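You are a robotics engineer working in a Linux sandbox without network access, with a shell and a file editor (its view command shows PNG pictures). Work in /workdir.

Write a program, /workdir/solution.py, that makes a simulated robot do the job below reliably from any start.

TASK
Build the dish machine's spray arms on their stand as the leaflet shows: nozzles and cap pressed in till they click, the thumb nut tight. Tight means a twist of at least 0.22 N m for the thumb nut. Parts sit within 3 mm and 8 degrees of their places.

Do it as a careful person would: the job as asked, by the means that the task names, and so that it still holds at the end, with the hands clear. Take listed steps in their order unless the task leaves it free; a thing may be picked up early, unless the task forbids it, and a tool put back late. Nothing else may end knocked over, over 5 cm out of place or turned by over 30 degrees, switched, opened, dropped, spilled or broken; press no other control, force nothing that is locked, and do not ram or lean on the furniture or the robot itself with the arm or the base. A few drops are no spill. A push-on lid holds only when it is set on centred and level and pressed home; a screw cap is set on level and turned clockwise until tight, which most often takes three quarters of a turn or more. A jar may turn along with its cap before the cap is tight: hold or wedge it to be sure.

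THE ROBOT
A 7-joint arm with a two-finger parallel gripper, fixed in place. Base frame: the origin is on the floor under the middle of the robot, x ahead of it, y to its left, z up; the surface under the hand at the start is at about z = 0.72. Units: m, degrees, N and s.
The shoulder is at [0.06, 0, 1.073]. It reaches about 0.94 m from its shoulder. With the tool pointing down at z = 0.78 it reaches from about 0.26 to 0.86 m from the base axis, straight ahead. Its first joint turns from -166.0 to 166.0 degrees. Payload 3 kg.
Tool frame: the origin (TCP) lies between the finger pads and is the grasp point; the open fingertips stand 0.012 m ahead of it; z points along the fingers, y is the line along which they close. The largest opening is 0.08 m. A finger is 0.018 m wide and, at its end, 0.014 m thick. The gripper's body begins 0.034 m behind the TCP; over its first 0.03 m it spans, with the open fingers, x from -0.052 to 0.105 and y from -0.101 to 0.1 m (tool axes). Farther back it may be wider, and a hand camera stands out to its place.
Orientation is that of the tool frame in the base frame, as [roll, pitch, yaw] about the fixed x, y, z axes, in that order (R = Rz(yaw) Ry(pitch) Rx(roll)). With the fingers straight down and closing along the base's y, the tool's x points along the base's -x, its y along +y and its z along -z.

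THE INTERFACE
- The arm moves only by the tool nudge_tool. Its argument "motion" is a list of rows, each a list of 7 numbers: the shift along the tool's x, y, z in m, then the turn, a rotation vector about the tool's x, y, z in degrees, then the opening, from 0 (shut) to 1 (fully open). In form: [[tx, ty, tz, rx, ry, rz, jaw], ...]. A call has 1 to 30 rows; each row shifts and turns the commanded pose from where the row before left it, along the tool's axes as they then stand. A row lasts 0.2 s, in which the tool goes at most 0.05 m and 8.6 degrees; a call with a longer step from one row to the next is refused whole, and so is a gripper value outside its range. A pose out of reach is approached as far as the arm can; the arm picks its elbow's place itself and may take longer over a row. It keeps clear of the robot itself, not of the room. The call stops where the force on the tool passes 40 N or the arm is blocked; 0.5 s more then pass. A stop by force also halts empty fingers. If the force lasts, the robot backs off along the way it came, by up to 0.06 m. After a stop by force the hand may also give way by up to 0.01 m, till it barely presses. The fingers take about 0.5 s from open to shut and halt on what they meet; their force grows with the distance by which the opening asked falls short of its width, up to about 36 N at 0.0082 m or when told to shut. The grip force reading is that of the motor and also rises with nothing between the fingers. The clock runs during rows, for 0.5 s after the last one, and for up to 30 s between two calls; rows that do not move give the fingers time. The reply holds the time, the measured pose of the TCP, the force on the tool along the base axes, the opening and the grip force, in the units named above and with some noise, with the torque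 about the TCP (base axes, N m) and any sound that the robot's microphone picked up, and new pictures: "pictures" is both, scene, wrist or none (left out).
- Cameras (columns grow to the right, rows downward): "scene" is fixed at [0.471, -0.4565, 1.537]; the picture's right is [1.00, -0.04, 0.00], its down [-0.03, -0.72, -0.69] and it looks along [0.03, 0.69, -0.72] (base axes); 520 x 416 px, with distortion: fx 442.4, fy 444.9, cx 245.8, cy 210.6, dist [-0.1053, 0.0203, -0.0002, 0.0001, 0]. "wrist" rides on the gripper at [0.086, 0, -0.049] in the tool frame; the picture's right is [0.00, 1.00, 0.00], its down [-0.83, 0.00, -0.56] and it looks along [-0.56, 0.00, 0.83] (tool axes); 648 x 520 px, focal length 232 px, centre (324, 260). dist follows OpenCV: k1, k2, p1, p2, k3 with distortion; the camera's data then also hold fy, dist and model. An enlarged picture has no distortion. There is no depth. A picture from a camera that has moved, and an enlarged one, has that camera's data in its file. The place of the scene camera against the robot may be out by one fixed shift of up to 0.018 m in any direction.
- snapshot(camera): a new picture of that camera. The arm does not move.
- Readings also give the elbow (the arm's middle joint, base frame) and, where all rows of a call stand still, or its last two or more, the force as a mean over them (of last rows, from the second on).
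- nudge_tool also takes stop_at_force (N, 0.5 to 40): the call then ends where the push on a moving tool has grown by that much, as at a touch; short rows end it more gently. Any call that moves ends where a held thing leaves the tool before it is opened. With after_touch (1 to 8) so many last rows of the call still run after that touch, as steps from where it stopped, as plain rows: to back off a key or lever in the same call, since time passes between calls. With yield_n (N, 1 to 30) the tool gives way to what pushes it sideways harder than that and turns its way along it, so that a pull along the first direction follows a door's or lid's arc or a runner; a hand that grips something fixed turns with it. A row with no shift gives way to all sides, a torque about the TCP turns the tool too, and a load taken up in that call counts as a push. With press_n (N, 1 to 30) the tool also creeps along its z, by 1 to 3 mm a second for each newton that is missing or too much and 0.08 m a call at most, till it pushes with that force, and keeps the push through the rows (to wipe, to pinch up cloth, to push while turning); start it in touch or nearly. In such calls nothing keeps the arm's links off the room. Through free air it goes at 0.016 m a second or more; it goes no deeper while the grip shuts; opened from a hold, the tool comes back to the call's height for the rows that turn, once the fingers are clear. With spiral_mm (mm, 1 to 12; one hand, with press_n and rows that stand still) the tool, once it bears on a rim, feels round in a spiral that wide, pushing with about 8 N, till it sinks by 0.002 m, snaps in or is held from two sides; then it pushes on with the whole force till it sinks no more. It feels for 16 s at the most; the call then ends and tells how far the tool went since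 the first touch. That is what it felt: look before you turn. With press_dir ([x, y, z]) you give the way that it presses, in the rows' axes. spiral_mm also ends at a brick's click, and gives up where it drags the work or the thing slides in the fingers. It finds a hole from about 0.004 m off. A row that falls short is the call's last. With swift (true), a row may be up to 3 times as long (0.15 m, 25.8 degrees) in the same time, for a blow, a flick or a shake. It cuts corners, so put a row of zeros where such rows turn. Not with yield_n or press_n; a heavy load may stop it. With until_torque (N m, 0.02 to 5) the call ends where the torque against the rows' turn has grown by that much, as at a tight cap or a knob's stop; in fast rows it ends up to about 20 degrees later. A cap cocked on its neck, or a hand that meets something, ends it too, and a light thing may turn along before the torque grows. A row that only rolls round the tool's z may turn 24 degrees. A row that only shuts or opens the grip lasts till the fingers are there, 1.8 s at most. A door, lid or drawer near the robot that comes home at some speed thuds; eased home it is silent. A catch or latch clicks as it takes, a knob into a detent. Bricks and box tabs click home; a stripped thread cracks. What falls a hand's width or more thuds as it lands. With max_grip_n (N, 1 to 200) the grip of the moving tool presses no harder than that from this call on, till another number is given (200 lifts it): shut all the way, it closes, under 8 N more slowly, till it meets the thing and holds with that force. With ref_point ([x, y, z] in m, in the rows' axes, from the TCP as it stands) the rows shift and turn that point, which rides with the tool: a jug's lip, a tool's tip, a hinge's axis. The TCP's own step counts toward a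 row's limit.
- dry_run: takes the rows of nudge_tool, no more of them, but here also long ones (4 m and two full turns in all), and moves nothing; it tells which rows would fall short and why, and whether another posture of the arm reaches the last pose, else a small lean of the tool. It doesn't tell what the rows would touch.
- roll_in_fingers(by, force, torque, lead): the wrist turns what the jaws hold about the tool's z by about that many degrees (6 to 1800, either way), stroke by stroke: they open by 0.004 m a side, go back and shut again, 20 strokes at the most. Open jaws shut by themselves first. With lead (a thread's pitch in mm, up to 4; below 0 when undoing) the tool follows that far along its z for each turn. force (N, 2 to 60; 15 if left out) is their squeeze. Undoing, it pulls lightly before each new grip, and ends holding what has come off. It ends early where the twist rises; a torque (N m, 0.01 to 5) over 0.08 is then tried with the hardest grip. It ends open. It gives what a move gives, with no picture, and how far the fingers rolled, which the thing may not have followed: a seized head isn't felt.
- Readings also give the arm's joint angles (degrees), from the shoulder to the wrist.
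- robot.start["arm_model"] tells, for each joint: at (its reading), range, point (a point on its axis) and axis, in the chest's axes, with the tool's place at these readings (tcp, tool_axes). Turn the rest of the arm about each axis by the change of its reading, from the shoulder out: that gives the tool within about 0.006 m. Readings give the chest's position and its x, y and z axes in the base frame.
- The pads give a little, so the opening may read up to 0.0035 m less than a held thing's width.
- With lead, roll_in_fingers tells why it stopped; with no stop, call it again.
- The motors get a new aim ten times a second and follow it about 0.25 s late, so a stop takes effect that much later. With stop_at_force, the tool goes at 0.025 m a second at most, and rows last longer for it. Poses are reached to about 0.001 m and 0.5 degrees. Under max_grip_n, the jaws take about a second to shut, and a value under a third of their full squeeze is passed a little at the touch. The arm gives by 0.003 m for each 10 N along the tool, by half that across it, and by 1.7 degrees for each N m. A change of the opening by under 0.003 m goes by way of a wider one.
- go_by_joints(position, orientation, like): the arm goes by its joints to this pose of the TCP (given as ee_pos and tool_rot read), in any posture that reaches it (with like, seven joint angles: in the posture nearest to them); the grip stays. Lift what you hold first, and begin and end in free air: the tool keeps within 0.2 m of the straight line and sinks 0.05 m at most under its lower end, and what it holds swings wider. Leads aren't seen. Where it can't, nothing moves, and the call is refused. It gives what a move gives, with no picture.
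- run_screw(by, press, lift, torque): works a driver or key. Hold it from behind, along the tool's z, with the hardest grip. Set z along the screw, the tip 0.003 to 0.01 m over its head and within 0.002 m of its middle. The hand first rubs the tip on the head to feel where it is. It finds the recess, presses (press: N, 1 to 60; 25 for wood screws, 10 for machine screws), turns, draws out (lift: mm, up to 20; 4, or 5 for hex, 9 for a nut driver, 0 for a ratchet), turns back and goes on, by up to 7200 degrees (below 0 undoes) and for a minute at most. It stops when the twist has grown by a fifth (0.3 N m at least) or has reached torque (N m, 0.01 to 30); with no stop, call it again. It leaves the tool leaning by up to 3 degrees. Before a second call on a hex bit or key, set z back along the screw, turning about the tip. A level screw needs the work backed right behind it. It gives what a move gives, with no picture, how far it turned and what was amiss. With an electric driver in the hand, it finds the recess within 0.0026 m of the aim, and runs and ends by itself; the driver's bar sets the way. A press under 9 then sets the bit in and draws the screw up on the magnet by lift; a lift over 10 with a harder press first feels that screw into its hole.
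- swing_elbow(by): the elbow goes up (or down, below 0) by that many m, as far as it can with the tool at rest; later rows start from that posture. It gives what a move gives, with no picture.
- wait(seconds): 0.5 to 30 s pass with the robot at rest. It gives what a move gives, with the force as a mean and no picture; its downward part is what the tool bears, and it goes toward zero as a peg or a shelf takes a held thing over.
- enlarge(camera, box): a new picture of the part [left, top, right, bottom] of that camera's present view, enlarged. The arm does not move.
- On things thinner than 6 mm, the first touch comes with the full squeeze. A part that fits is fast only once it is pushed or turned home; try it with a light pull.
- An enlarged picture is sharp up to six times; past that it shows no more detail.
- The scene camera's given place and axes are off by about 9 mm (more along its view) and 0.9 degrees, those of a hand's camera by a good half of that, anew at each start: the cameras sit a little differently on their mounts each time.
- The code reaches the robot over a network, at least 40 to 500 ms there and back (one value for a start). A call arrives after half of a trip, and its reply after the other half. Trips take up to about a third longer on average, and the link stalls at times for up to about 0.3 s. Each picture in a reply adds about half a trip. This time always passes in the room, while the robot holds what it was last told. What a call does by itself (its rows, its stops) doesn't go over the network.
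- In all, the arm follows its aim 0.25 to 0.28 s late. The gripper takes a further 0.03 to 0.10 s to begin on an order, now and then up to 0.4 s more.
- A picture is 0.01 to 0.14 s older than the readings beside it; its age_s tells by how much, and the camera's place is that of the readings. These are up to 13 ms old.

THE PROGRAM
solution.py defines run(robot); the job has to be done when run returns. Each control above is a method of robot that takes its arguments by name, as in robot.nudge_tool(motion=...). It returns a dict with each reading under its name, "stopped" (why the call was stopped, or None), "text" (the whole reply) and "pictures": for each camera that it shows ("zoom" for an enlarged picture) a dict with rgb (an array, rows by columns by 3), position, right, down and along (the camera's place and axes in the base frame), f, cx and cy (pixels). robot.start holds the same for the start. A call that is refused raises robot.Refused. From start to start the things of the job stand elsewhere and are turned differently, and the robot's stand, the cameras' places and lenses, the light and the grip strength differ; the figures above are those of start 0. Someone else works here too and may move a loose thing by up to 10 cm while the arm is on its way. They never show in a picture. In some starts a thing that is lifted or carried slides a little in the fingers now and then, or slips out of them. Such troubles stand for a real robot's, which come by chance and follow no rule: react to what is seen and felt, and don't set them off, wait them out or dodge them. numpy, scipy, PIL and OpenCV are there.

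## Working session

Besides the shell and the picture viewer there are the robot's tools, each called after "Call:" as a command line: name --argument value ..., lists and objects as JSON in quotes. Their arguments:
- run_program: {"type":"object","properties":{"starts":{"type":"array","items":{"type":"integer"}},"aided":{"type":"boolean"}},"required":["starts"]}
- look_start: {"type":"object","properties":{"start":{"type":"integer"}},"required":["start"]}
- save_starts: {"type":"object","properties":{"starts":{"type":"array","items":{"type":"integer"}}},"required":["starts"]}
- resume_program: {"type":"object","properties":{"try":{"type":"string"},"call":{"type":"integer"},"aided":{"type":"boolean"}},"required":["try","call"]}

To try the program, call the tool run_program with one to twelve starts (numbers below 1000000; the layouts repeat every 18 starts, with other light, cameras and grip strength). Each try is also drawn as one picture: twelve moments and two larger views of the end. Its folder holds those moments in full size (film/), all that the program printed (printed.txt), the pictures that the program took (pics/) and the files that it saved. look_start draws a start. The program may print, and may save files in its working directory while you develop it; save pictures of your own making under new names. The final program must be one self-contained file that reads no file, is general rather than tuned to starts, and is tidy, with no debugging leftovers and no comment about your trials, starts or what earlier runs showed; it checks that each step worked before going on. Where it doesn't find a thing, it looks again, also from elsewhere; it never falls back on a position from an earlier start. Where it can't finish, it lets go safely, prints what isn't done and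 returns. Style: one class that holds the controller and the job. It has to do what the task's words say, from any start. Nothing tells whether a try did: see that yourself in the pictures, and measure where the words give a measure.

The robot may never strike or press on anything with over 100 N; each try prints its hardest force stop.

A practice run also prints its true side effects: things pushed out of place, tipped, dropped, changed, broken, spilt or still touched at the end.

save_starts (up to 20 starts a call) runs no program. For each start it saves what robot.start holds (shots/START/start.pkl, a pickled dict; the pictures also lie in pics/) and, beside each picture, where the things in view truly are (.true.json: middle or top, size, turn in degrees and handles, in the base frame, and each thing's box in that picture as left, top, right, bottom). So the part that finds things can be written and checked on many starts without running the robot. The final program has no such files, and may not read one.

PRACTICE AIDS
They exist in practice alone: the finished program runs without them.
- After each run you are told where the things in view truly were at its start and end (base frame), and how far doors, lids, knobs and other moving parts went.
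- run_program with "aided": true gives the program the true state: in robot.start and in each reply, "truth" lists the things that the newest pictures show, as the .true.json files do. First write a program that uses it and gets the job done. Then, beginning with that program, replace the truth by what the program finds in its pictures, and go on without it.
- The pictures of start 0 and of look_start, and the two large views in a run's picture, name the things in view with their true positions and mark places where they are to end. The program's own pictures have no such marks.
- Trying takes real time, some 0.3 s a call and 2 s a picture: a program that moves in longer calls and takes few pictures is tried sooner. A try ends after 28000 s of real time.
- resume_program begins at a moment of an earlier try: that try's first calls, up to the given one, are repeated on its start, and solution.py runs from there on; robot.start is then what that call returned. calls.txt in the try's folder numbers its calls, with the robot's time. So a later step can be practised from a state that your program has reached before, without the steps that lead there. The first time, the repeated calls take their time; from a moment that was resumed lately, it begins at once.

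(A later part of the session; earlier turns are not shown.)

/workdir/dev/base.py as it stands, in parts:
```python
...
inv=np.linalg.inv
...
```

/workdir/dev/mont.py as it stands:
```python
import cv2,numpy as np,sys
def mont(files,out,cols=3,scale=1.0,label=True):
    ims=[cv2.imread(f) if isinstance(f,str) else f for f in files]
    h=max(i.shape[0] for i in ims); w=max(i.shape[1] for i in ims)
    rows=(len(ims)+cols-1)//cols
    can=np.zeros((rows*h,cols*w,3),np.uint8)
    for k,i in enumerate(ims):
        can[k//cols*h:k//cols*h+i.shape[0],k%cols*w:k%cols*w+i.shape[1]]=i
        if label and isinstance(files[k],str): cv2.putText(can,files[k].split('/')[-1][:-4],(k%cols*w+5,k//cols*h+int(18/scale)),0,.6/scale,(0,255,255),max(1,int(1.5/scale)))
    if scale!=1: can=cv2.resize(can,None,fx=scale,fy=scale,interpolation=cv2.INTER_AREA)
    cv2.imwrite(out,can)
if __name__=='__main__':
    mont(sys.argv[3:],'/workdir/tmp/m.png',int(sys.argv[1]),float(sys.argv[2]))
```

```bash
cd /workdir; grep -v '^\.\.\.' runs/007_start8/printed.txt | sed -E 's/ F \[.*w 0.0[0-9]* [0-9.-]*//' > tmp/p.txt; head -24 tmp/p.txt; grep -c like tmp/p.txt; grep -E 'skip|NO' tmp/p.txt; tail -22 tmp/p.txt
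```

```text
jump 1.1 p [ 392.2 -124.6 1114.6] err [-0.1 -0.3  0.1] 
jump 3.3 p [ 522.  -149.7 1063.8] err [-0.05  0.3  -0.74] 
   like [-15.8    1.42  -0.03 115.24  -5.4   82.66 -14.22] got [-19.3   1.5   3.6 115.3  -5.6  82.7 -14.1]
jump 4.4 p [ 522.  -149.7 1064.6] err [-0.05  0.3   0.06] 
   like [-15.8    1.42  -0.03 115.24  -5.4   82.66 -14.22] got [-19.3   1.4   3.6 115.3  -5.5  82.7 -14.2]
jump 7.4 p [ 522.  -149.7 1064.6] err [0. 0. 0.] 
   like [-15.72   1.37  -0.03 115.3   -5.51  82.63 -14.23] got [-19.3   1.4   3.6 115.3  -5.5  82.7 -14.2]
jump 9.4 p [ 521.9  150.6 1064.5] err [-0.15  0.6  -0.04] 
   like [ 15.81   1.42   0.03 115.24   5.39  82.66  14.24] got [ -2.2   1.4  18.3 115.3   4.9  82.5  14.8]
jump 11.0 p [ 521.8  150.1 1064.5] err [-0.25  0.1  -0.04] 
   like [ 15.81   1.42   0.03 115.24   5.39  82.66  14.24] got [ -2.2   1.4  18.2 115.5   5.1  82.4  14.7]
jump 14.5 p [ 521.8  149.8 1064.3] err [ 0.  -0.3 -0.2] 
   like [ 15.85   1.26   0.02 115.46   5.39  82.41  14.36] got [ -2.2   1.4  18.2 115.5   5.1  82.4  14.7]
jump 16.3 p [ 565.1   -0.3 1140.8] err [ 0.11 -0.3  -0.05] 
jump 17.4 p [ 565.    -0.2 1140.8] err [ 0.01 -0.2  -0.05] 
jump 20.4 p [ 565.    -0.2 1140.8] err [0. 0. 0.] 
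jump 23.2 p [ 532.6  299.1 1093.9] err [ 0.51 -0.9   0.04] 
   like [ 32.45   1.04  -0.   113.82  -0.01  65.14  32.45] got [ 14.8   1.2  17.7 113.7  -0.3  65.4  32.6]
jump 25.6 p [ 531.9  300.6 1094. ] err [-0.19  0.6   0.14] 
   like [ 32.45   1.04  -0.   113.82  -0.01  65.14  32.45] got [ 14.9   1.3  17.7 113.6  -0.4  65.4  32.8]
jump 29.1 p [ 532.   300.5 1093.9] err [ 0.   0.  -0.1] 
   like [ 32.49   1.19   0.   113.56   0.02  65.47  32.48] got [ 14.9   1.3  17.7 113.6  -0.4  65.4  32.8]
jump 31.7 p [242.9 290.3 930.3] err [-0.4   0.28  0.3 ] 
jump 33.7 p [242.8 289.8 790.7] err [-0.5  -0.22 -0.21] 
21
jump 153.3 p [ 475.3 -494.3  824.5] err [ 0.27 -0.13  0.55] 
go 156.5 p [ 484.8 -494.   823.4] err [-0.23  0.17 -0.55] 
  fix 157.7 p [ 484.8 -494.5  824.6] err [-0.45 -0.16  0.09] 
  fix 158.9 p [ 485.  -494.1  823.5] err [-0.47 -0.09 -0.36] 
  fix 160.2 p [ 485.4 -493.4  824.7] err [-0.1   0.69  0.39] 
  fix 161.4 p [ 484.8 -494.4  823.8] err [-0.32  0.46  0.23] 
go 162.7 p [ 475.4 -484.   814.5] err [0.37 0.17 0.55] 
  fix 163.9 p [ 474.6 -484.1  813.6] err [-0.05  0.24  0.19] 
  fix 165.2 p [ 475.7 -484.4  814.6] err [0.62 0.01 0.84] 
  fix 166.4 p [ 474.6 -483.8  813.4] err [0.2  0.37 0.28] 
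  fix 167.7 p [ 474.5 -484.6  813.8] err [-0.33 -0.06  0.13] 
go 168.9 p [ 474.6 -494.2  854.4] err [-0.43 -0.03  0.45] 
  fix 170.2 p [ 476.  -493.7  854. ] err [0.55 0.44 0.49] 
  fix 171.4 p [ 474.4 -494.4  854. ] err [-0.08  0.21  0.54] 
  fix 172.7 p [ 475.6 -494.5  854.1] err [ 0.5  -0.12  0.68] 
  fix 173.9 p [ 474.4 -494.1  854. ] err [-0.13 -0.06  0.73] 
go 175.2 p [ 475.1 -494.6  824.9] err [ 0.07 -0.43  0.95] 
  fix 176.4 p [ 475.2 -494.5  824.2] err [ 0.25 -0.76  1.19] 
  fix 177.6 p [ 475.4 -493.5  824. ] err [ 0.63 -0.09  1.24] 
  fix 178.9 p [ 474.  -493.9  824.2] err [-0.4   0.19  1.49] 
  fix 180.1 p [ 475.7 -493.9  823.9] err [0.27 0.45 1.43] 
104.06303286552429
```

```bash
cd /workdir; cat > dev/data8.py <<'E'
import pickle,numpy as np,cv2
from scipy.spatial.transform import Rotation as Rot
FIX=np.eye(4); FIX[:3,3]=[-5.638,-1.732,3.052]; FIX[:3,:3]=Rot.from_rotvec([0.116,-0.121,0.62],degrees=True).as_matrix()
def cam(c,fix=FIX):
    T=np.eye(4); T[:3,:3]=np.array([c['right'],c['down'],c['along']]).T; T[:3,3]=np.array(c['position'])*1000; return T@fix
D={}
t,L=pickle.load(open('/workdir/runs/006_start8/log.pkl','rb'))
for a,l in list(zip(t,L))[:12]: D.setdefault(a,[]).append(l[-1])
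t,L=pickle.load(open('/workdir/runs/007_start8/log.pkl','rb'))
for a,l in zip(t,L): D.setdefault(a,[]).append(l[-1])
D['rack']=[l[-1] for l in pickle.load(open('/workdir/runs/005_start8/log.pkl','rb'))[6:]]
def rect(c,O,U,V,ur,vr,s,g):
    T=np.linalg.inv(cam(c)); a,b=np.meshgrid(np.arange(*ur,1/s),np.arange(vr[1],vr[0],-1/s))
    P=np.array(O)+a[...,None]*U+b[...,None]*V; d=P@T[:3,:3].T+T[:3,3]
    im=cv2.remap(c['rgb'][...,::-1].copy(),(c['cx']+c['f']*d[...,0]/d[...,2]).astype('f'),(c['cy']+c['f']*d[...,1]/d[...,2]).astype('f'),cv2.INTER_CUBIC)
    im=(255*(im/255.)**.7).astype(np.uint8)
    for u in np.arange(np.ceil(ur[0]/g)*g,ur[1],g): k=int((u-ur[0])*s); im[::5,k]=(255,0,255); cv2.putText(im,'%d'%u,(k,10),0,.35,(255,0,0))
    for v in np.arange(np.ceil(vr[0]/g+.01)*g,vr[1],g): k=int((vr[1]-v)*s); im[k,::5]=(255,0,255); cv2.putText(im,'%d'%v,(0,k),0,.35,(255,0,0))
    return im
def side(c,O,ur,vr,s,g):
    d=cam(c)[:3,3]-O; U=np.array([-d[1],d[0],0]); return rect(c,O,U/np.linalg.norm(U),[0,0,1],ur,vr,s,g)
E
cat > dev/m1.py <<'E'
from data8 import *
from mont import mont
a=side(D['spindle'][0],(458,5,720),(-15,15),(85,135),12,5)
b=rect(D['cradle'][1],(458,-146,720),[1,0,0],[0,0,1],(-35,35),(0,55),10,5)
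c=rect(D['cradle'][2],(458,5,748),[0,-1,0],[1,0,0],(125,165),(-30,30),10,5)
d=rect(D['long'][0],(301,26,740),[0,1,0],[-1,0,0],(-195,195),(-28,28),4,10)
e=rect(D['short'][0],(445,424,744),[1,-.017,0],[.017,1,0],(-125,125),(-28,28),6,10)
top=np.zeros((600,1560,3),np.uint8); top[:,:360]=a; top[:550,370:1070]=b; top[:,1080:1480]=c
cv2.imwrite('../tmp/m.png',np.vstack([top,d,np.pad(e,((0,0),(0,60),(0,0)))]))
mont([c['rgb'][...,::-1] for c in D['wide']],'../tmp/m2.png',2)
E
cd dev; python3 m1.py
```

```text
(no output)
```

View /workdir/tmp/m.png

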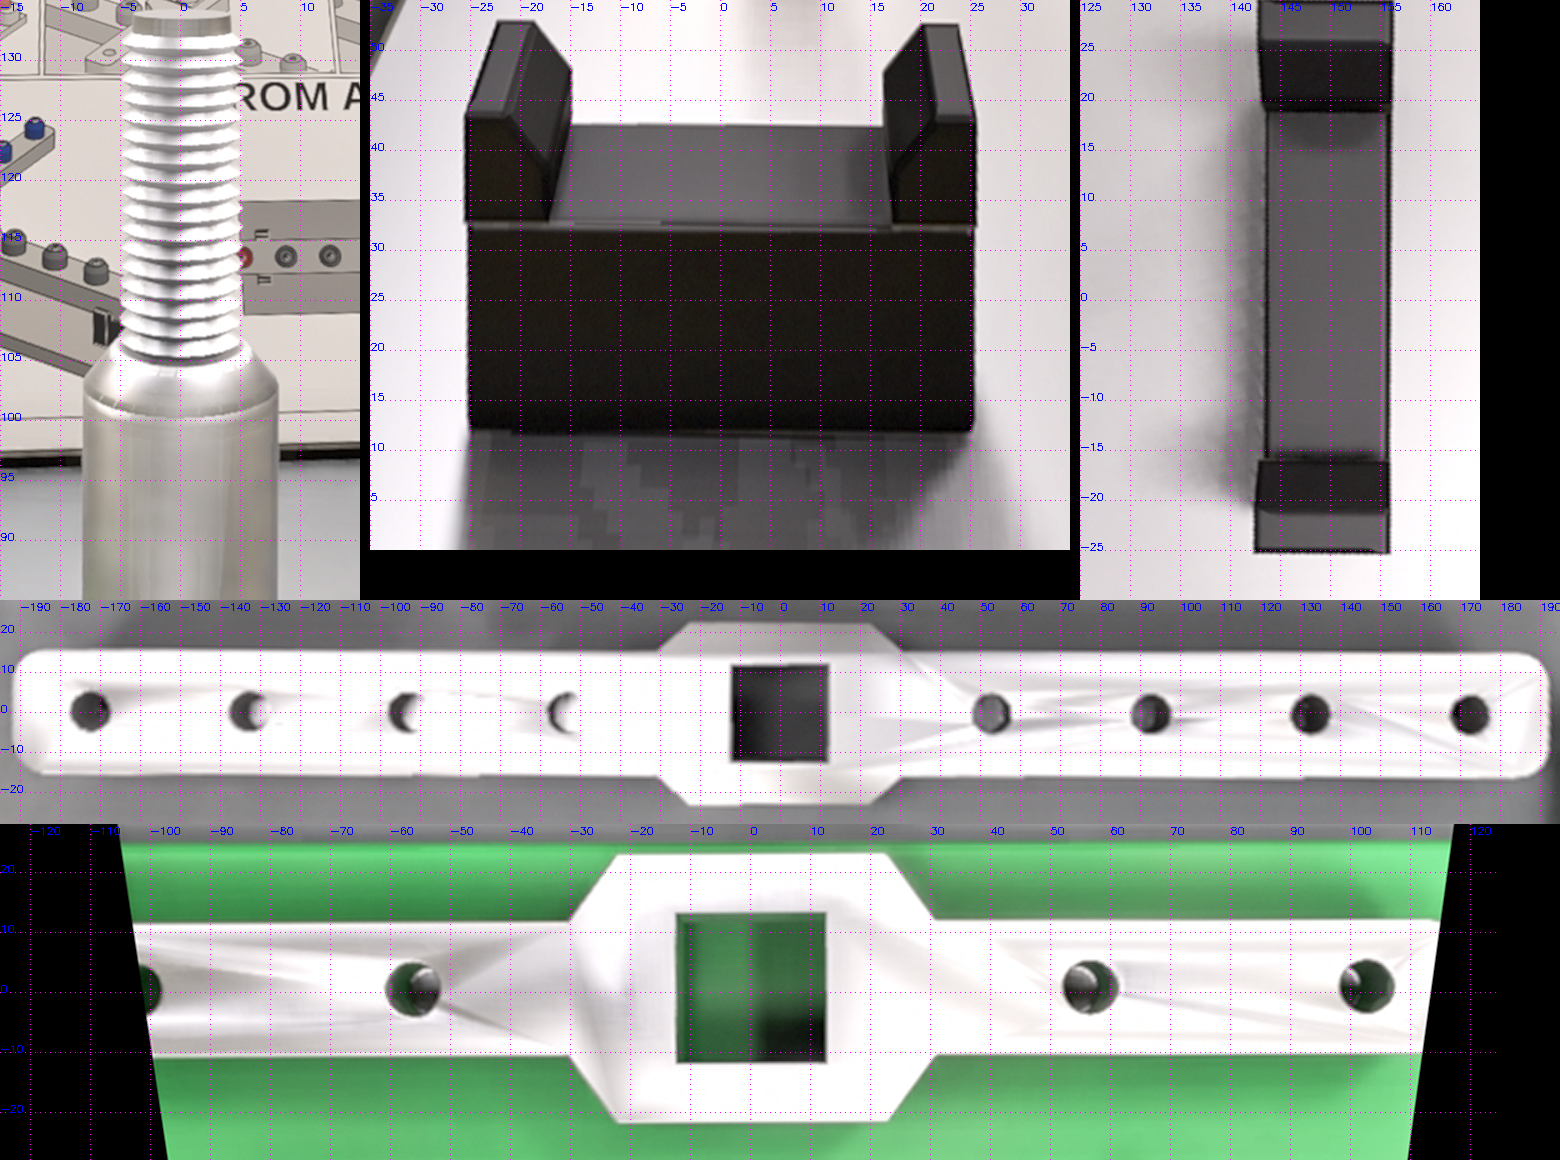

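View /workdir/tmp/m2.png

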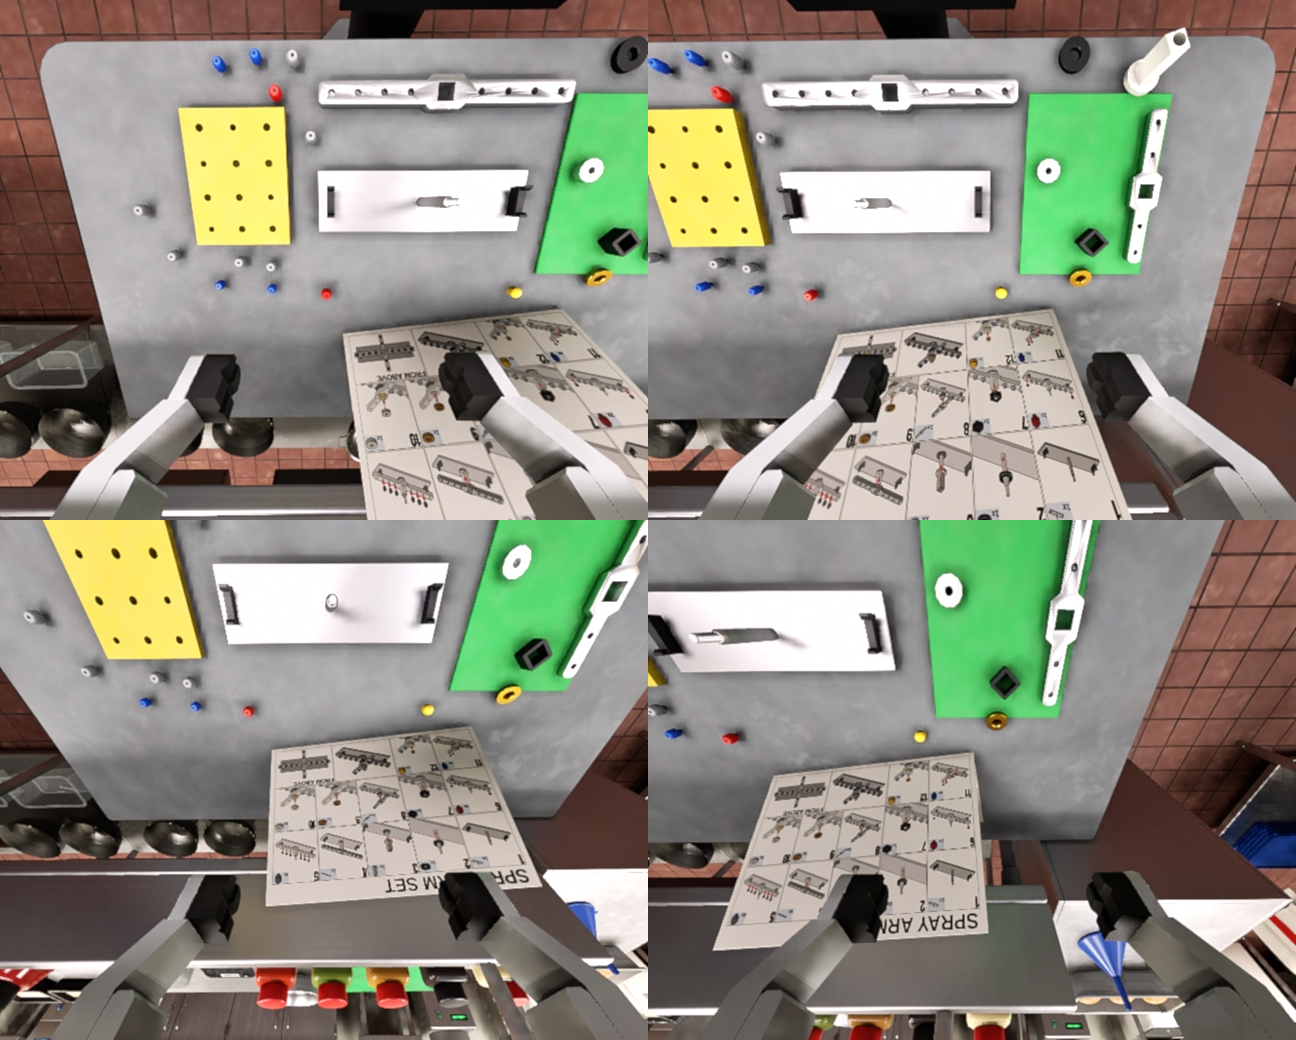

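```bash
mkdir -p /workdir/src; cd /workdir; cat > src/00_head.py <<'E'
"""Builds the dish machine's spray arm set on its stand, in the leaflet's order.

Lengths are in mm and angles in degrees; poses are 4 x 4 matrices in the base frame.
A thing's own frame has its origin in the middle of its underside and z upward.
"""
from types import SimpleNamespace as Record

import cv2
import numpy as np
from numpy.linalg import inv, norm
from scipy.optimize import least_squares
from scipy.spatial.transform import Rotation


def shift(x=0.0, y=0.0, z=0.0):
    pose = np.eye(4)
    pose[:3, 3] = x, y, z
    return pose


def turn(axis, angle):
    i, j = {"x": (1, 2), "y": (2, 0), "z": (0, 1)}[axis]
    pose = np.eye(4)
    pose[i, i] = pose[j, j] = np.cos(np.radians(angle))
    pose[j, i] = np.sin(np.radians(angle))
    pose[i, j] = -pose[j, i]
    return pose


def to_pose(vector):
    """Pose from a shift and a rotation vector."""
    pose = shift(*vector[:3])
    pose[:3, :3] = Rotation.from_rotvec(vector[3:], degrees=True).as_matrix()
    return pose


def to_vector(pose):
    return np.r_[pose[:3, 3], Rotation.from_matrix(pose[:3, :3]).as_rotvec(degrees=True)]


def apply(pose, points):
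    return np.asarray(points) @ pose[:3, :3].T + pose[:3, 3]


def unit(vectors):
    return vectors / (norm(vectors, axis=-1, keepdims=True) + 1e-9)


def angle(a, b):
    return np.degrees(np.arccos(np.clip(unit(a) @ unit(b), -1, 1)))


def grid(*axes):
    return np.stack(np.meshgrid(*axes, indexing="ij"), -1).reshape(-1, len(axes)).astype(float)


def circle(radius, sides=48):
    a = np.arange(sides) * 2 * np.pi / sides
    return radius * np.c_[np.cos(a), np.sin(a)]


def rectangle(x, y, radius=0):
    corners = np.array([(1, 1), (-1, 1), (-1, -1), (1, -1)]) * (x - radius, y - radius)
    if not radius:
        return corners.astype(float)
    a = np.radians(np.arange(4)[:, None] * 90 + np.linspace(0, 90, 7))
    return (corners[:, None] + radius * np.stack([np.cos(a), np.sin(a)], -1)).reshape(-1, 2)


def solid(outline, levels, at=np.eye(4), hollow=False):
    """A convex outline swept along z; a level is z, or (z, growth of the outline there)."""
    z, growth = np.array([v if isinstance(v, tuple) else (v, 0) for v in levels], float).T
    outline = np.array(outline, float)
    normals = unit(np.roll(outline, -1, 0) - outline)[:, ::-1] * (1, -1)
    return Record(outline=outline, normals=normals, offsets=(normals * outline).sum(1), z=z,
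                  growth=growth, at=at, back=inv(at), hollow=hollow)


def solid_distance(s, points):
    """Signed distance of points from one solid; a hollow is open at both ends."""
    p = apply(s.back, points)
    if len(s.outline) >= 48:
        side = np.hypot(p[:, 0], p[:, 1]) - s.outline[0, 0]
    else:
        side = (s.normals @ p[:, :2].T - s.offsets[:, None]).max(0)
    side -= np.interp(p[:, 2], s.z, s.growth)
    end = np.maximum(s.z[0] - p[:, 2], p[:, 2] - s.z[-1]) - s.hollow
    return np.where((side > 0) & (end > 0), np.hypot(side, end), np.maximum(side, end))


def distance(solids, points):
    """Signed distance of points from a union of solids less its hollows."""
    d = np.min([solid_distance(s, points) for s in solids if not s.hollow], 0)
    inside = d < 0
    if inside.any():
        for s in solids:
            if s.hollow:
                d[inside] = np.maximum(d[inside], -solid_distance(s, points[inside]))
    return d


def solid_edges(s, spacing):
    """Samples of a solid's edges: point, tangent and the normals of the two faces that meet."""
    count, before = len(s.outline), np.roll(s.normals, 1, 0)
    mitre = (s.normals + before) / (1 + (s.normals * before).sum(1))[:, None]
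    loops = [np.c_[s.outline + g * mitre, np.full(count, z)] for z, g in zip(s.z, s.growth)]
    walls = [unit(np.c_[s.normals * dz, np.full(count, -dg)]) * (-1 if s.hollow else 1)
             for dz, dg in zip(np.diff(s.z), np.diff(s.growth))]
    lid = np.tile([0.0, 0.0, 1.0], (count, 1))
    faces, rows = [-lid, *walls, lid], []
    for k, loop in enumerate(loops):
        sides = np.roll(loop, -1, 0) - loop
        ends = np.cumsum(norm(sides, axis=1))
        n = max(14, int(ends[-1] / spacing))
        along = (np.arange(n) + 0.5) * ends[-1] / n
        i = np.searchsorted(ends, along)
        points = loop[i] + sides[i] - unit(sides[i]) * (ends[i] - along)[:, None]
        rows.append(np.stack([points, unit(sides[i]), faces[k][i], faces[k + 1][i]], 1))
    for k, wall in enumerate([] if s.hollow else walls):
        rise = loops[k + 1] - loops[k]
        n = int(round(norm(rise[0]) / spacing))
        rows += [np.stack([loops[k] + rise * (j + 0.5) / n, unit(rise), wall, np.roll(wall, 1, 0)], 1)
                 for j in range(n)]
    rows = np.concatenate(rows) @ s.at[:3, :3].T
    rows[:, 0] += s.at[:3, 3]
    return rows


def shape(solids, spacing, colour="plain", period=0):
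    """A thing's model; period is the turn about z after which it looks the same (0: round)."""
    kept = []
    for s in solids:
        rows = solid_edges(s, spacing)
        others = [o for o in solids if o is not s and not o.hollow]
        if others and not s.hollow:
            rows = rows[distance(others, rows[:, 0] - 0.2 * (rows[:, 2] + rows[:, 3])) > 0]
        kept.append(rows)
    points, tangents, left, right = np.concatenate(kept).transpose(1, 0, 2)
    low, high = points.min(0), points.max(0)
    cloud = np.random.default_rng(0).uniform(low, high, (3000, 3))
    return Record(solids=solids, points=points, tangents=tangents, left=left, right=right,
                  sharp=(left * right).sum(1) < 0.88, low=low, high=high, middle=(low + high) / 2,
                  size=norm(high - low), body=cloud[distance(solids, cloud) < 0][:150],
                  colour=colour, period=period, outlines={})


E
cat > src/01_shapes.py <<'E'
def nozzle(stem, colour):
    return shape([solid(circle(stem), [(0, -1.9), 2.3, 8]),
                  solid(circle(9.5), [8, 18, (24, -3.2)]),
                  solid(circle(2.4), [23.9, 24], hollow=True)], 1.3, colour)


def spray_arm(length, width, height, holes, bore):
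    boss = [(30, width), (22, 22), (-22, 22), (-30, width),
            (-30, -width), (-22, -22), (22, -22), (30, -width)]
    return shape([solid(rectangle(length, width, 8), [0, height]), solid(boss, [0, height]),
                  solid(rectangle(12.4, 12.4), [0, height], hollow=True)]
                 + [solid(circle(bore), [0, height], shift(x), True) for x in holes], 3.5, period=180)


def washer(radius):
    bore = solid(circle(8.3), [(0, 1.2), 1.2, 8.8, (10, 1.2)], hollow=True)
    return [solid(circle(radius), [0, 10]), bore]


def cradle(x):
    horn = [(17, 28), (25.3, 28), (25.3, 39), (21.3, 39), (17, 33.5)]
    across = turn("z", 90) @ turn("x", 90)
    return [solid(rectangle(6, 25.3), [8, 28], shift(x))] + [
        solid(horn, [-6, 6], shift(x) @ turn("z", a) @ across) for a in (0, 180)]


WASH_HOLES = (-52, 52, -92, 92, -132, 132)
CORNER_HOLES = (-172, 172)
RINSE_HOLES = (-56, 56, -102, 102)
RACK_HOLES = grid([-79.5, -26.5, 26.5, 79.5], [-53, 0, 53], [16])
SHAPES = {
    "rack": shape([solid(rectangle(106, 79.5), [0, 16])]
                  + [solid(circle(5.3), [0, 16], shift(x, y), True) for x, y, _ in RACK_HOLES],
                  6, "yellow", 180),
    "mat": shape([solid(rectangle(140, 105), [0, 8])], 6, "green", 180),
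    "leaflet": shape([solid(rectangle(195, 1.5), [0, 290], turn("x", -25))], 8, period=360),
    "stand": shape([solid(rectangle(170, 50), [0, 8]), solid(circle(8), [8, 101, (104, -2.4)]),
                    solid(circle(4.9), [104, 130, (133, -0.9)]), *cradle(-148), *cradle(148)],
                   3.5, period=180),
    "thrust ring": shape(washer(22), 2.2),
    "hub": shape([solid(circle(19), [0, 10]), solid(rectangle(12, 12), [10, 67, (69, -1.3)]),
                  solid(circle(8.3), [0, 69], hollow=True)], 2.2, period=90),
    "wash arm": spray_arm(192, 15.5, 20, WASH_HOLES + CORNER_HOLES, 5.1),
    "wash nozzle": nozzle(4.8, "plain"),
    "corner nozzle": nozzle(4.8, "red"),
    "spacer": shape([solid(rectangle(18, 18, 3), [0, 24]),
                     solid(rectangle(12.4, 12.4), [(0, 0.8), 0.8, 23.2, (24, 0.8)], hollow=True)],
                    2.2, period=90),
    "rinse arm": spray_arm(120, 11, 16, RINSE_HOLES, 4.5),
    "collar": shape(washer(19), 2.2, "yellow"),
    "thumb nut": shape([solid(circle(18, 12), [0, 16], turn("z", 15)),
                        solid(circle(5), [0, 16], hollow=True)], 2, period=30),
    "rinse nozzle": nozzle(3.8, "blue"),
    "cap": shape([solid(circle(9.5), [0, 13, (17, -3.5)])], 1.3, "yellow"),
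}
E
cat > src/20_vision.py <<'E'
    # ---- Pictures and model fitting ----

    def view(self, picture, wrist=True):
        """A picture with its camera's pose, its edge tensor and its colour classes."""
        given = shift(*np.asarray(picture["position"]) * 1000)
        axes = np.array([picture["right"], picture["down"], picture["along"]]).T
        given[:3, :3] = Rotation.from_matrix(axes).as_matrix()
        rgb = np.ascontiguousarray(picture["rgb"], np.uint8)
        f, centre = picture["f"], np.array([picture["cx"], picture["cy"]], float)
        if "dist" in picture:
            lens = np.array([[f, 0, centre[0]], [0, picture["fy"], centre[1]], [0, 0, 1]])
            plain = np.array([[f, 0, centre[0]], [0, f, centre[1]], [0, 0, 1]])
            rgb = cv2.undistort(rgb, lens, np.array(picture["dist"], float), None, plain)
        level = cv2.GaussianBlur(np.log(rgb.astype(np.float32) + 40), (0, 0), 0.8)
        gx, gy = (cv2.Scharr(level, cv2.CV_32F, *d, scale=1 / 32) for d in ((1, 0), (0, 1)))
        tensor = np.dstack([(a * b) @ np.full(3, 1 / 3, np.float32)
                            for a, b in ((gx, gx), (gx, gy), (gy, gy))])
        hue, saturation, value = cv2.split(cv2.cvtColor(rgb, cv2.COLOR_RGB2HSV))
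        vivid = (saturation > 90) & (value > 45)
        colours = {"red": vivid & ((hue < 8) | (hue > 168)) & (saturation > 120),
                   "yellow": vivid & (hue >= 11) & (hue < 38),
                   "green": vivid & (hue >= 45) & (hue < 88),
                   "blue": vivid & (hue >= 98) & (hue < 130) & (saturation > 150)}
        colours["plain"] = ~np.any(list(colours.values()), 0)
        return Record(rgb=rgb, f=f, centre=centre, given=given, tensor=tensor, colours=colours, maps={},
                      pose=given @ self.camera_fix if wrist else given, size=np.array(rgb.shape[1::-1]),
                      free=np.ones(rgb.shape[:2], bool))

    @staticmethod
    def project(view, points):
        """Pixels and depths of points."""
        local = (points - view.pose[:3, 3]) @ view.pose[:3, :3]
        depth = np.maximum(local[..., 2:], 1)
        return view.centre + view.f * local[..., :2] / depth, depth[..., 0]

    @staticmethod
    def lookup(image, pixels):
        """An image's values at pixels, zero outside it."""
        u, v = np.moveaxis(np.rint(pixels).astype(int), -1, 0)
        inside = (u > 1) & (v > 1) & (u < image.shape[1] - 2) & (v < image.shape[0] - 2)
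        return image[v * inside, u * inside] * inside

    @staticmethod
    def strength(tensor, nx, ny):
        """How surely an edge with this normal is there, from 0 to 1."""
        xx, xy, yy = np.moveaxis(tensor, -1, 0)
        across = np.maximum(xx * nx * nx + 2 * xy * nx * ny + yy * ny * ny, 0)
        excess = np.maximum(np.sqrt(across) - 1.5 * np.sqrt(np.maximum(xx + yy - across, 0)) - 0.002, 0)
        return excess / (excess + 0.012)

    @staticmethod
    def visible(model, eye):
        """Which of a model's edge samples show from a point in its frame."""
        away = eye - model.middle
        key = (*np.rint(unit(away) * 40).astype(int), int(4 * np.log(norm(away))))
        if key not in model.outlines:
            rays = unit(eye - model.points)
            left, right = (model.left * rays).sum(1) > 0, (model.right * rays).sum(1) > 0
            index = np.flatnonzero((left ^ right) | (model.sharp & left & right))
            starts = model.points[index] + 0.15 * (model.left[index] + model.right[index])
            steps = np.geomspace(0.8, 0.6 * model.size, 14)
            probes = starts[:, None] + rays[index, None] * steps[:, None]
            gaps = distance(model.solids, probes.reshape(-1, 3)).reshape(len(index), -1)
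            model.outlines[key] = index[gaps.min(1) > -0.1]
        return model.outlines[key]

    def edges(self, model, pose, view, most=600):
        """A model's visible edge samples: points, their pixels, normals in the picture, depths."""
        index = self.visible(model, (view.pose[:3, 3] - pose[:3, 3]) @ pose[:3, :3])
        if len(index) > most:
            index = index[np.linspace(0, len(index) - 1, most).astype(int)]
        points = apply(pose, model.points[index])
        pixels, depth = self.project(view, points)
        ahead = self.project(view, points + 0.1 * model.tangents[index] @ pose[:3, :3].T)[0]
        return points, pixels, unit(ahead - pixels)[:, ::-1] * (1, -1), depth

    def match(self, model, pose, view, reach):
        """For each edge sample in sight, the best edge of the picture within reach (mm) of it."""
        points, pixels, normals, depth = self.edges(model, pose, view)
        seen = self.lookup(view.free, pixels)
        if seen.sum() < 8:
            return None
        points, pixels, normals, depth = points[seen], pixels[seen], normals[seen], depth[seen]
        scale = view.f / depth
        span = np.maximum(reach * scale, 1.3)
        half = int(min(span.max(), 60)) + 2
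        steps = np.arange(-half, half + 1)
        spots = (pixels[:, None] + normals[:, None] * steps[:, None]).astype(np.float32)
        tensor = cv2.remap(view.tensor, spots, None, cv2.INTER_LINEAR)
        s = self.strength(tensor, normals[:, :1], normals[:, 1:])
        before, here, after = s[:, :-2], s[:, 1:-1], s[:, 2:]
        offset = steps[1:-1] + np.clip((after - before) / (4 * here - 2 * (before + after) + 1e-6), -0.5, 0.5)
        worth = here * (here >= before) * (here > after) * np.exp(-(offset / span[:, None]) ** 2)
        best = np.arange(len(points)), worth.argmax(1)
        slope = np.c_[normals, -(normals * (pixels - view.centre)).sum(1) / view.f] @ view.pose[:3, :3].T
        return Record(points=points, slope=slope, gap=offset[best] / scale, worth=worth[best],
                      scale=scale, span=span / scale)

    def fit(self, model, pose, views, reaches=(2, 1.4, 1, 0.7, 0.5, 0.35), prior=None):
        """Moves a model onto the pictures' edges; returns its score and pose.

        prior is (pose, axes, spreads): how far, in these axes, it may shift and turn from that pose.
        """
        home, axes, spreads = prior or (pose, np.eye(3), (6, 6, 6, 20, 20, 20))
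        spring = np.kron(np.eye(2), axes.T) / np.array(spreads, float)[:, None]
        for reach in reaches:
            found = [m for m in (self.match(model, pose, view, reach) for view in views) if m]
            if not found:
                return 0.0, pose
            points, slope, gap, worth, scale, span = (
                np.concatenate([vars(m)[name] for m in found]) for name in vars(found[0]))
            middle = apply(pose, model.middle)
            rows = np.c_[slope, np.radians(np.cross(points - middle, slope))]
            drift = np.r_[middle - apply(home, model.middle), to_vector(pose @ inv(home))[3:]]
            step = np.zeros(6)
            for _ in range(4):
                weight = worth / (1 + ((gap - rows @ step) / (0.4 * span)) ** 2) / (0.1 + 2 / scale ** 2)
                step = np.linalg.solve(rows.T * weight @ rows + spring.T @ spring,
                                       rows.T * weight @ gap - spring.T @ spring @ drift)
            pose = shift(*middle) @ to_pose(step) @ shift(*-middle) @ pose
        return self.score(model, pose, views), pose

    def score(self, model, pose, views):
        """How well the pictures bear a model out at a pose, by edges and colour, from 0 to 1."""
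        total = count = 0
        for view in views:
            found = self.match(model, pose, view, 0.5)
            if found:
                pixels = self.project(view, apply(pose, model.body))[0]
                seen = self.lookup(view.free, pixels)
                share = self.lookup(view.colours[model.colour], pixels)[seen].mean() if seen.any() else 1
                total += found.worth.sum() * min(1, share / (0.6 if model.colour == "plain" else 0.25))
                count += len(found.worth)
        return total / max(count, 40)

    def edge_maps(self, view, radius):
        """For eight directions, the strongest edge within radius pixels of each pixel."""
        if 0 not in view.maps:
            view.maps[0] = np.array([self.strength(view.tensor, *np.float32((np.cos(a), np.sin(a)))) * 255
                                     for a in np.arange(8) * np.pi / 8]).astype(np.uint8)
        if radius not in view.maps:
            disc = cv2.getStructuringElement(cv2.MORPH_ELLIPSE, (2 * radius + 1,) * 2)
            view.maps[radius] = np.array([cv2.GaussianBlur(cv2.dilate(m, disc), (0, 0), radius / 2)
                                          for m in view.maps[0]])
        return view.maps[radius]

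    def scan(self, model, pose, offsets, views, tolerance):
        """The edge score of a model at a pose shifted by each of the offsets."""
        total, count = np.zeros(len(offsets)), np.zeros(len(offsets))
        for view in views:
            points, _, normals, depth = self.edges(model, pose, view, 64)
            maps = self.edge_maps(view, int(np.ceil(1.5 ** np.rint(
                np.log(tolerance * view.f / max(depth.mean(), 60)) / np.log(1.5)) - 0.6)))
            way = np.rint(np.arctan2(normals[:, 1], normals[:, 0]) * 8 / np.pi).astype(int) % 8
            a = np.float32((points - view.pose[:3, 3]) @ view.pose[:3, :3]).T[:, None, :]
            b = np.float32(offsets @ view.pose[:3, :3]).T[:, :, None]
            zoom = np.float32(view.f) / np.maximum(a[2] + b[2], 1)
            u, v = (((a[i] + b[i]) * zoom + np.float32(view.centre[i] + 0.5)).astype(np.int32) for i in (0, 1))
            inside = (u >= 0) & (v >= 0) & (u < view.size[0]) & (v < view.size[1])
            flat = (v * int(view.size[0]) + u) * inside
            inside &= view.free.ravel()[flat]
            total += (maps.ravel()[flat + way * view.free.size] * inside).sum(1)
            count += inside.sum(1)
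        return total / 255 / np.maximum(count, 55)

E
cat > dev/eng.py <<'E'
import sys; sys.path.insert(0,'/workdir/dev')
src=open('/workdir/src/00_head.py').read()+open('/workdir/src/01_shapes.py').read()+'\nclass V:\n'+open('/workdir/src/20_vision.py').read()
exec(src)
np.set_printoptions(precision=2,suppress=True,linewidth=200)
def draw(v,model,pose,view,crop=True,size=430,im=None):
    pts,px,n,d=v.edges(model,pose,view)
    im=view.rgb[...,::-1].copy(); lo=np.zeros(2,int); hi=view.size
    if crop: lo=np.clip(px.min(0)-12,0,view.size-20).astype(int); hi=np.clip(px.max(0)+12,20,view.size).astype(int)
    s=size/max(hi-lo); im=cv2.resize(im[lo[1]:hi[1],lo[0]:hi[0]],None,fx=s,fy=s,interpolation=cv2.INTER_CUBIC)
    for p in (px-lo+.5)*s-.5: cv2.circle(im,tuple(np.rint(p*8).astype(int)),7,(255,0,255),-1,cv2.LINE_AA,3)
    return im
E
cat > dev/m2.py <<'E'
from eng import *
from data8 import D,FIX
from mont import mont
import time
v=V(); v.camera_fix=FIX
W=[v.view(c) for c in D['wide']]
def tri(obs):
    A=0;b=0
    for k,u,w in obs:
        d=unit(W[k].pose[:3,:3]@np.r_[(np.array([u,w])-W[k].centre)/W[k].f,1]); M=np.eye(3)-np.outer(d,d); A=A+M; b=b+M@W[k].pose[:3,3]
    return np.linalg.solve(A,b)
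C=[tri(o) for o in ([(0,343,334),(1,191,335),(2,272,230),(3,125,255)],[(0,561,310),(1,405,310),(2,471,207),(3,325,234)],[(2,266,386),(3,65,430)],[(2,542,366),(3,340,414)])]
print(np.array(C),norm(C[0]-C[1]),norm(C[2]-C[3]),norm(C[0]-C[2]),angle(C[2]-C[0],np.array([0,0,1.])))
M=[tri(o) for o in ([(0,535,273),(1,372,274),(2,450,170),(3,288,198)],[(1,492,274),(3,411,198)],[(0,577,94),(1,381,94)])]; print(np.array(M))
I=[('leaflet','wide',shift(*(C[0]+C[1])/2)@turn('z',-84)),('mat','wide',shift(*(M[1]+M[2])/2-[0,0,8])),('rack','rack',shift(423.6,-294.4,720)),('stand','stand spindle cradle',shift(458,5,720)@turn('z',-90)),('wash arm','long',shift(301,26,720)@turn('z',-90)),('thrust ring','ring',shift(250,298,720)),
('hub','hub',shift(275,399,758)@turn('y',-11)@turn('z',-71)@shift(0,0,-34.5)),('thumb nut','nut',shift(412,266,728)@turn('z',-88)),('rinse arm','short',shift(445,424,728)@turn('z',-1)),('spacer','spacer',shift(527,347,728)@turn('z',46)),
('collar','collar',shift(593,339,732)@turn('y',22)@shift(0,0,-5)),('cap','cap',shift(622,197,720)),('corner nozzle','red',shift(620,-152,720)),('rinse nozzle','blue',shift(610,-251,720)),('wash nozzle','grey',shift(469,-460,720))]
ims=[];R={}
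for name,tags,T in I:
    vs=[v.view(c) for t in tags.split() for c in D[t]]; m=SHAPES[name]; t0=time.time()
    best=[v.fit(m,T@turn('z',a),vs,(8,5,3,2,1) if tags=='wide' else (2,2,1.4,1,.7,.5,.35,.35)) for a in ((0,15) if 'nut' in name else (0,))]
    s,T2=max(best,key=lambda b:b[0]); R[name]=(T2,vs)
    print(name,'%.2f'%s,apply(T2,m.middle),T2[:3,3]-T[:3,3],to_vector(inv(T)@T2)[3:],len(m.points),'%.2fs'%(time.time()-t0))
    if __name__=='__main__':
      for k,w in enumerate(vs):
        if name in sys.argv[1:] or '%s%d'%(name,k) in sys.argv[1:]: ims.append(draw(v,m,T2,w))
if ims: mont(ims,'../tmp/m.png',4)
E
cd dev; python3 m2.py "thrust ring0" hub0 hub1 "thumb nut0" spacer0 collar0 cap0 "corner nozzle0" "rinse nozzle0" "wash nozzle0" stand2 stand5
```

```text
[[ 706.55 -119.62  731.55]
 [ 661.04  296.84  730.27]
 [ 854.35 -102.45  989.65]
 [ 805.34  313.71  991.1 ]] 418.93563351886576 419.0436163664246 297.9127705836592 29.962446344761105
[[586.99 231.01 731.39]
 [590.39 452.15 730.39]
 [300.58 234.6  730.6 ]]
leaflet 0.37 [743.51  93.73 866.94] [-4.34 -2.7   6.18] [-1.43 -0.15  0.67] 340 0.02s
mat 0.56 [446.46 337.25 732.81] [ 1.   -5.93  6.33] [ 2.74 -0.34 -0.78] 330 0.02s
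rack 0.36 [ 423.47 -294.84  729.2 ] [-0.16 -0.42  1.2 ] [ 0.18  0.26 -0.25] 594 0.08s
stand 0.24 [458.76   3.62 785.79] [-0.17 -1.56 -0.7 ] [-0.8  -0.15  0.25] 2682 0.13s
wash arm 0.52 [301.09  25.93 731.75] [ 0.05 -0.23  1.75] [-0.25 -0.91 -0.08] 942 0.06s
thrust ring 0.79 [250.25 297.76 727.99] [ 0.21 -0.22  2.99] [ 0.19  0.37 -1.36] 464 0.02s
hub 0.46 [275.31 399.21 761.19] [0.64 0.2  3.26] [ 0.52 -0.19 -0.57] 626 0.03s
thumb nut 0.62 [412.45 265.82 738.93] [ 0.66 -0.19  2.93] [ 1.53 -0.1  -0.87] 236 0.03s
rinse arm 0.72 [445.43 424.62 738.67] [0.42 0.71 2.67] [0.61 0.11 0.26] 630 0.04s
spacer 0.72 [527.16 347.49 743.27] [0.1  0.47 3.27] [ 0.14  0.28 -0.26] 618 0.02s
collar 0.80 [593.31 338.92 734.48] [ 0.26 -0.02  2.5 ] [ 0.72  0.68 -3.96] 448 0.02s
cap 0.70 [622.07 197.48 730.78] [0.05 0.54 2.28] [  0.37   0.19 -12.11] 790 0.02s
corner nozzle 0.58 [ 621.86 -152.35  732.6 ] [ 1.61 -0.28  0.61] [ 0.34  1.22 -1.99] 1120 0.02s
rinse nozzle 0.35 [ 610.57 -251.69  732.55] [ 0.38 -2.    0.63] [-6.25  1.02  1.87] 1110 0.02s
wash nozzle 0.50 [ 469.63 -460.07  733.08] [ 0.47 -0.    1.08] [ 0.27  0.77 -6.74] 1120 0.02s
```

View /workdir/tmp/m.png

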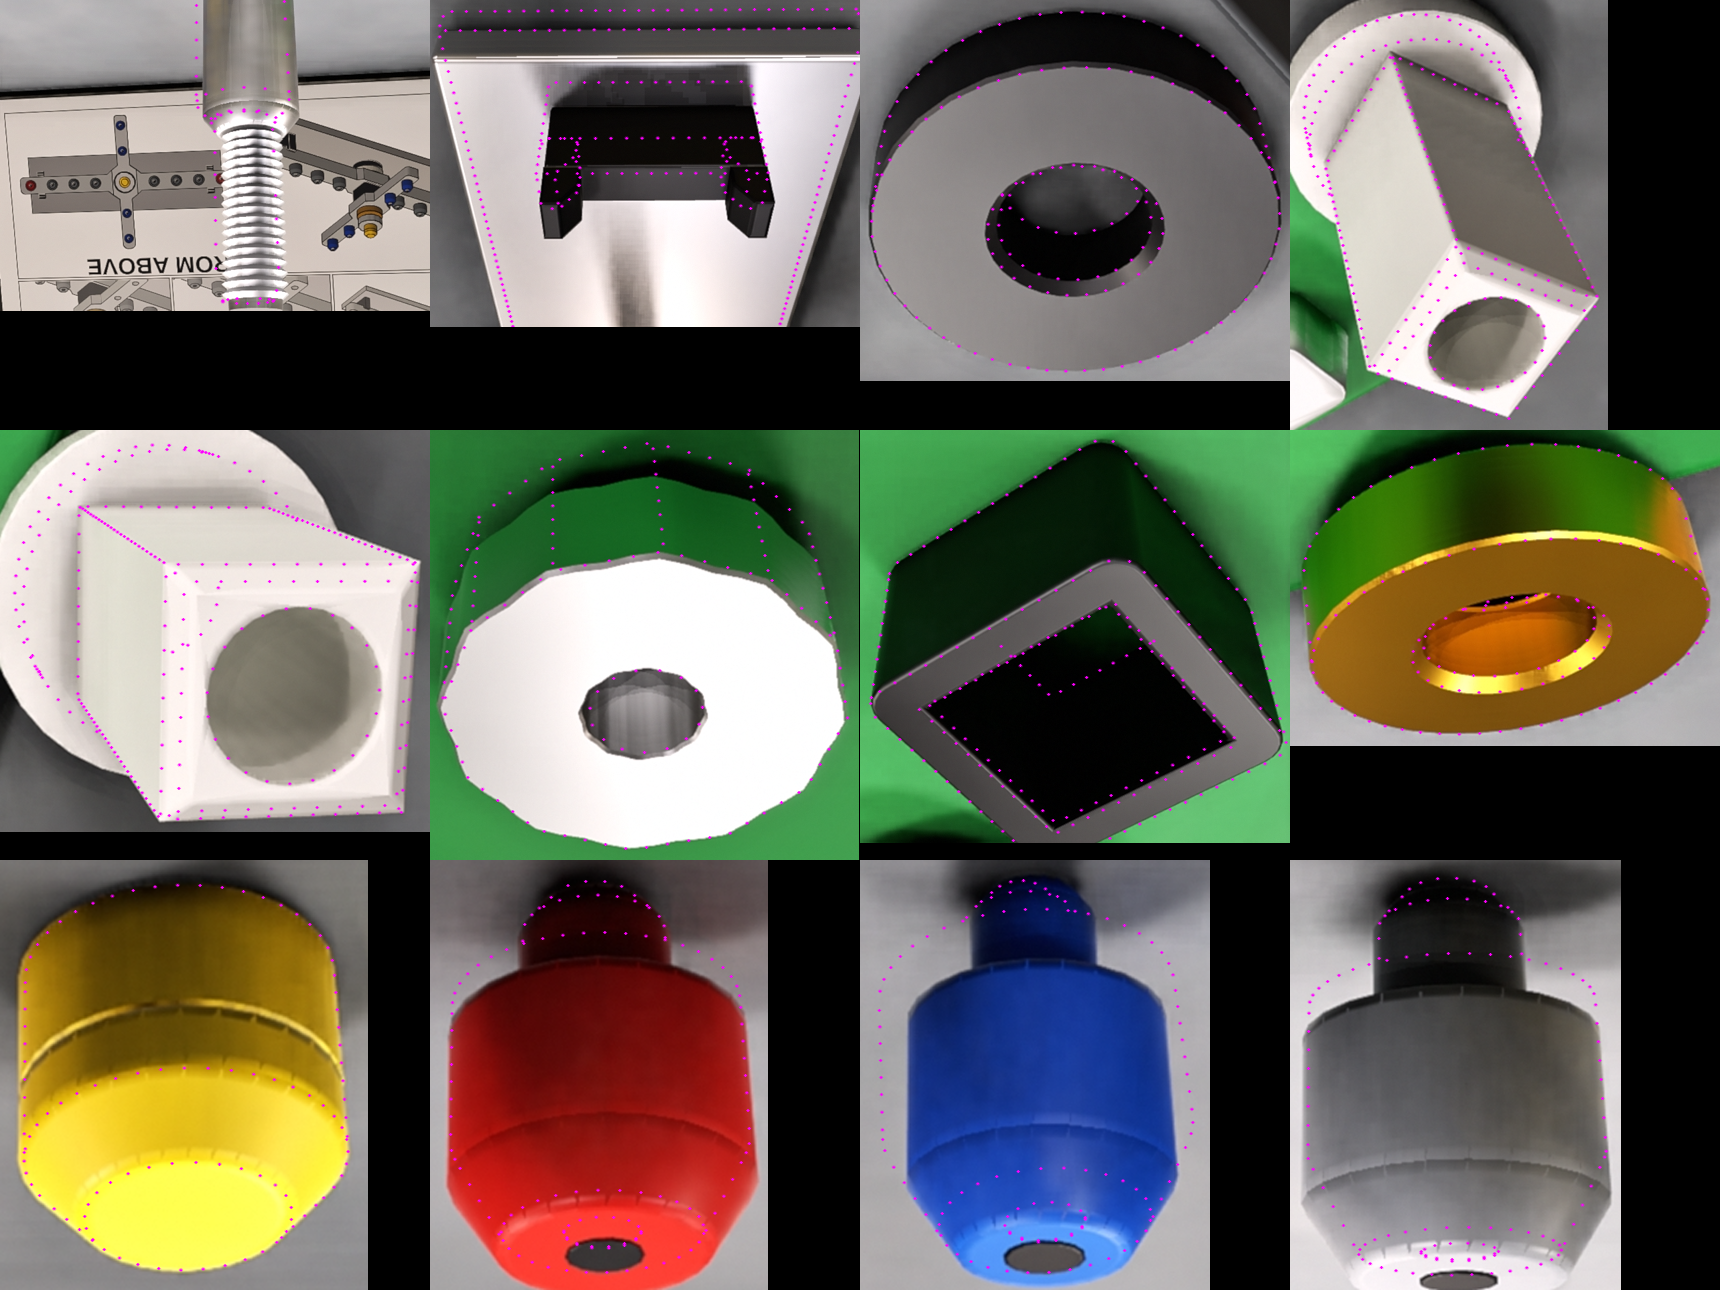

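```bash
cd /workdir/dev; cat > m3.py <<'E'
from m2 import *
def noz(col): return lambda a,b,c,d,e,f,g,h: shape([solid(circle(a),[(0,-b),c,d]),solid(circle(e),[d,f,(24,-g)]),solid(circle(h),[23.9,24],hollow=True)],.8,col)
def stand(L,W,h,a,b,c,x,t,w,s,top,gap):
    horn = [(gap, s), (w, s), (w, top), (w-4, top), (gap, top-5.5)]; across = turn("z", 90) @ turn("x", 90)
    cr=[q for X in (-x,x) for q in [solid(rectangle(t, w), [h, s], shift(X))] + [solid(horn, [-t, t], shift(X) @ turn("z", A) @ across) for A in (0, 180)]]
    return shape([solid(rectangle(L, W), [0, h]), solid(circle(8), [h, a, (b, -2.4)]),solid(circle(4.9), [b, c-2.5, (c, -0.9)]),*cr],3.5)
F={'corner nozzle':(noz('red'),[4.8,1.9,2.3,8,9.5,18,3.2,2.4]),'wash nozzle':(noz('plain'),[4.8,1.9,2.3,8,9.5,18,3.2,2.4]),'rinse nozzle':(noz('blue'),[3.8,1.5,2.3,8,8,18,3,2.4]),
'hub':(lambda a,b,c,d,e,f: shape([solid(circle(a),[0,b]),solid(rectangle(c,c),[b,d,(69,-e)]),solid(circle(f),[0,69],hollow=True)],1.5),[23,10,12,67,1.3,8.3]),
'thumb nut':(lambda a,b,c: shape([solid(circle(a,12),[b,16],turn('z',15)),solid(circle(c),[0,16],hollow=True)],1.5),[18,3,5]),
'cap':(lambda a,b,c,d: shape([solid(circle(a),[0,b,(d,-c)])],.8,'yellow'),[9.5,13,3.5,17]),
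'spacer':(lambda a,b,c,d: shape([solid(rectangle(a,a,b),[0,24]),solid(rectangle(c,c),[(0,d),d,24-d,(24,d)],hollow=True)],1.5),[18,3,12.4,.8]),
'rack':(lambda a,b,c,d: shape([solid(rectangle(a,b),[c,13])]+[solid(circle(d),[0,13],shift(x,y),True) for x,y,_ in RACK_HOLES],6,'yellow'),[107,80,0,5.8]),
'stand':(stand,[170,50,9,98,101,131,148,6,25.3,29,40,17])}
init={n:T for n,_,T in I}; ims=[]
for name,(f,x) in F.items():
    vs=R[name][1]; x=np.array(x,float); T=shift(0,0,2.8)@init[name]
    if name in('hub','thumb nut','spacer'): T=R[name][0]
    s,T=v.fit(f(*x),T,vs,(1.4,1.4,1,.7,.5,.35))
    for st in (1,.5,.5,.25,.12):
        for i in range(len(x)):
            for d in (st,-st,2*st,-2*st)[:4 if st==1 else 2]:
                y=x.copy(); y[i]+=d
                try: s2,T2=v.fit(f(*y),T,vs,(.7,.4))
                except Exception: continue
                if s2>s: s,T,x=s2,T2,y; break
    print(name,'%.2f'%s,x,T[:3,3],to_vector(inv(init[name])@T)[3:])
    ims+=[draw(v,f(*x),T,vs[k]) for k in ((2,4,5) if name=='stand' else (0,3) if name=='rack' else (0,))]
mont(ims,'../tmp/m.png',4)
E
python3 m3.py | tail -9
```

```text
corner nozzle 0.78 [ 2.8   0.9   2.3   8.5   9.62 18.    3.2   2.4 ] [ 621.4  -152.26  722.46] [  0.18  -0.42 -49.05]
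wash nozzle 0.68 [ 5.18  0.78  3.8   8.37  9.75 17.63  2.95  2.15] [ 469.65 -460.13  722.76] [ 0.07  0.71 46.39]
rinse nozzle 0.70 [ 3.92  0.62  3.18  8.5   8.12 18.25  3.    2.4 ] [ 610.81 -250.25  722.51] [ 0.76 -1.72 12.05]
hub 0.71 [23.38  9.   12.12 67.5   2.8   8.42] [282.12 399.15 726.8 ] [ 0.31 -0.19 -0.34]
thumb nut 0.76 [18.12  5.12  5.5 ] [412.45 265.6  731.05] [ 0.44 -0.57 -1.5 ]
cap 0.72 [ 9.5  13.5   3.5  17.37] [622.1  197.39 721.96] [-0.53  0.42 -7.28]
spacer 0.87 [18.    3.62 12.77  0.05] [527.18 347.48 731.11] [ 0.1  -0.1  -0.18]
rack 0.63 [107.    81.5   -1.     5.68] [ 423.55 -294.44  722.94] [ 0.18  0.06 -0.2 ]
stand 0.50 [170.25  50.25  10.   100.   102.87 131.12 149.88   6.    24.3   30.13  42.13  17.38] [459.34   4.92 722.73] [ 0.3   0.16 -0.35]
```

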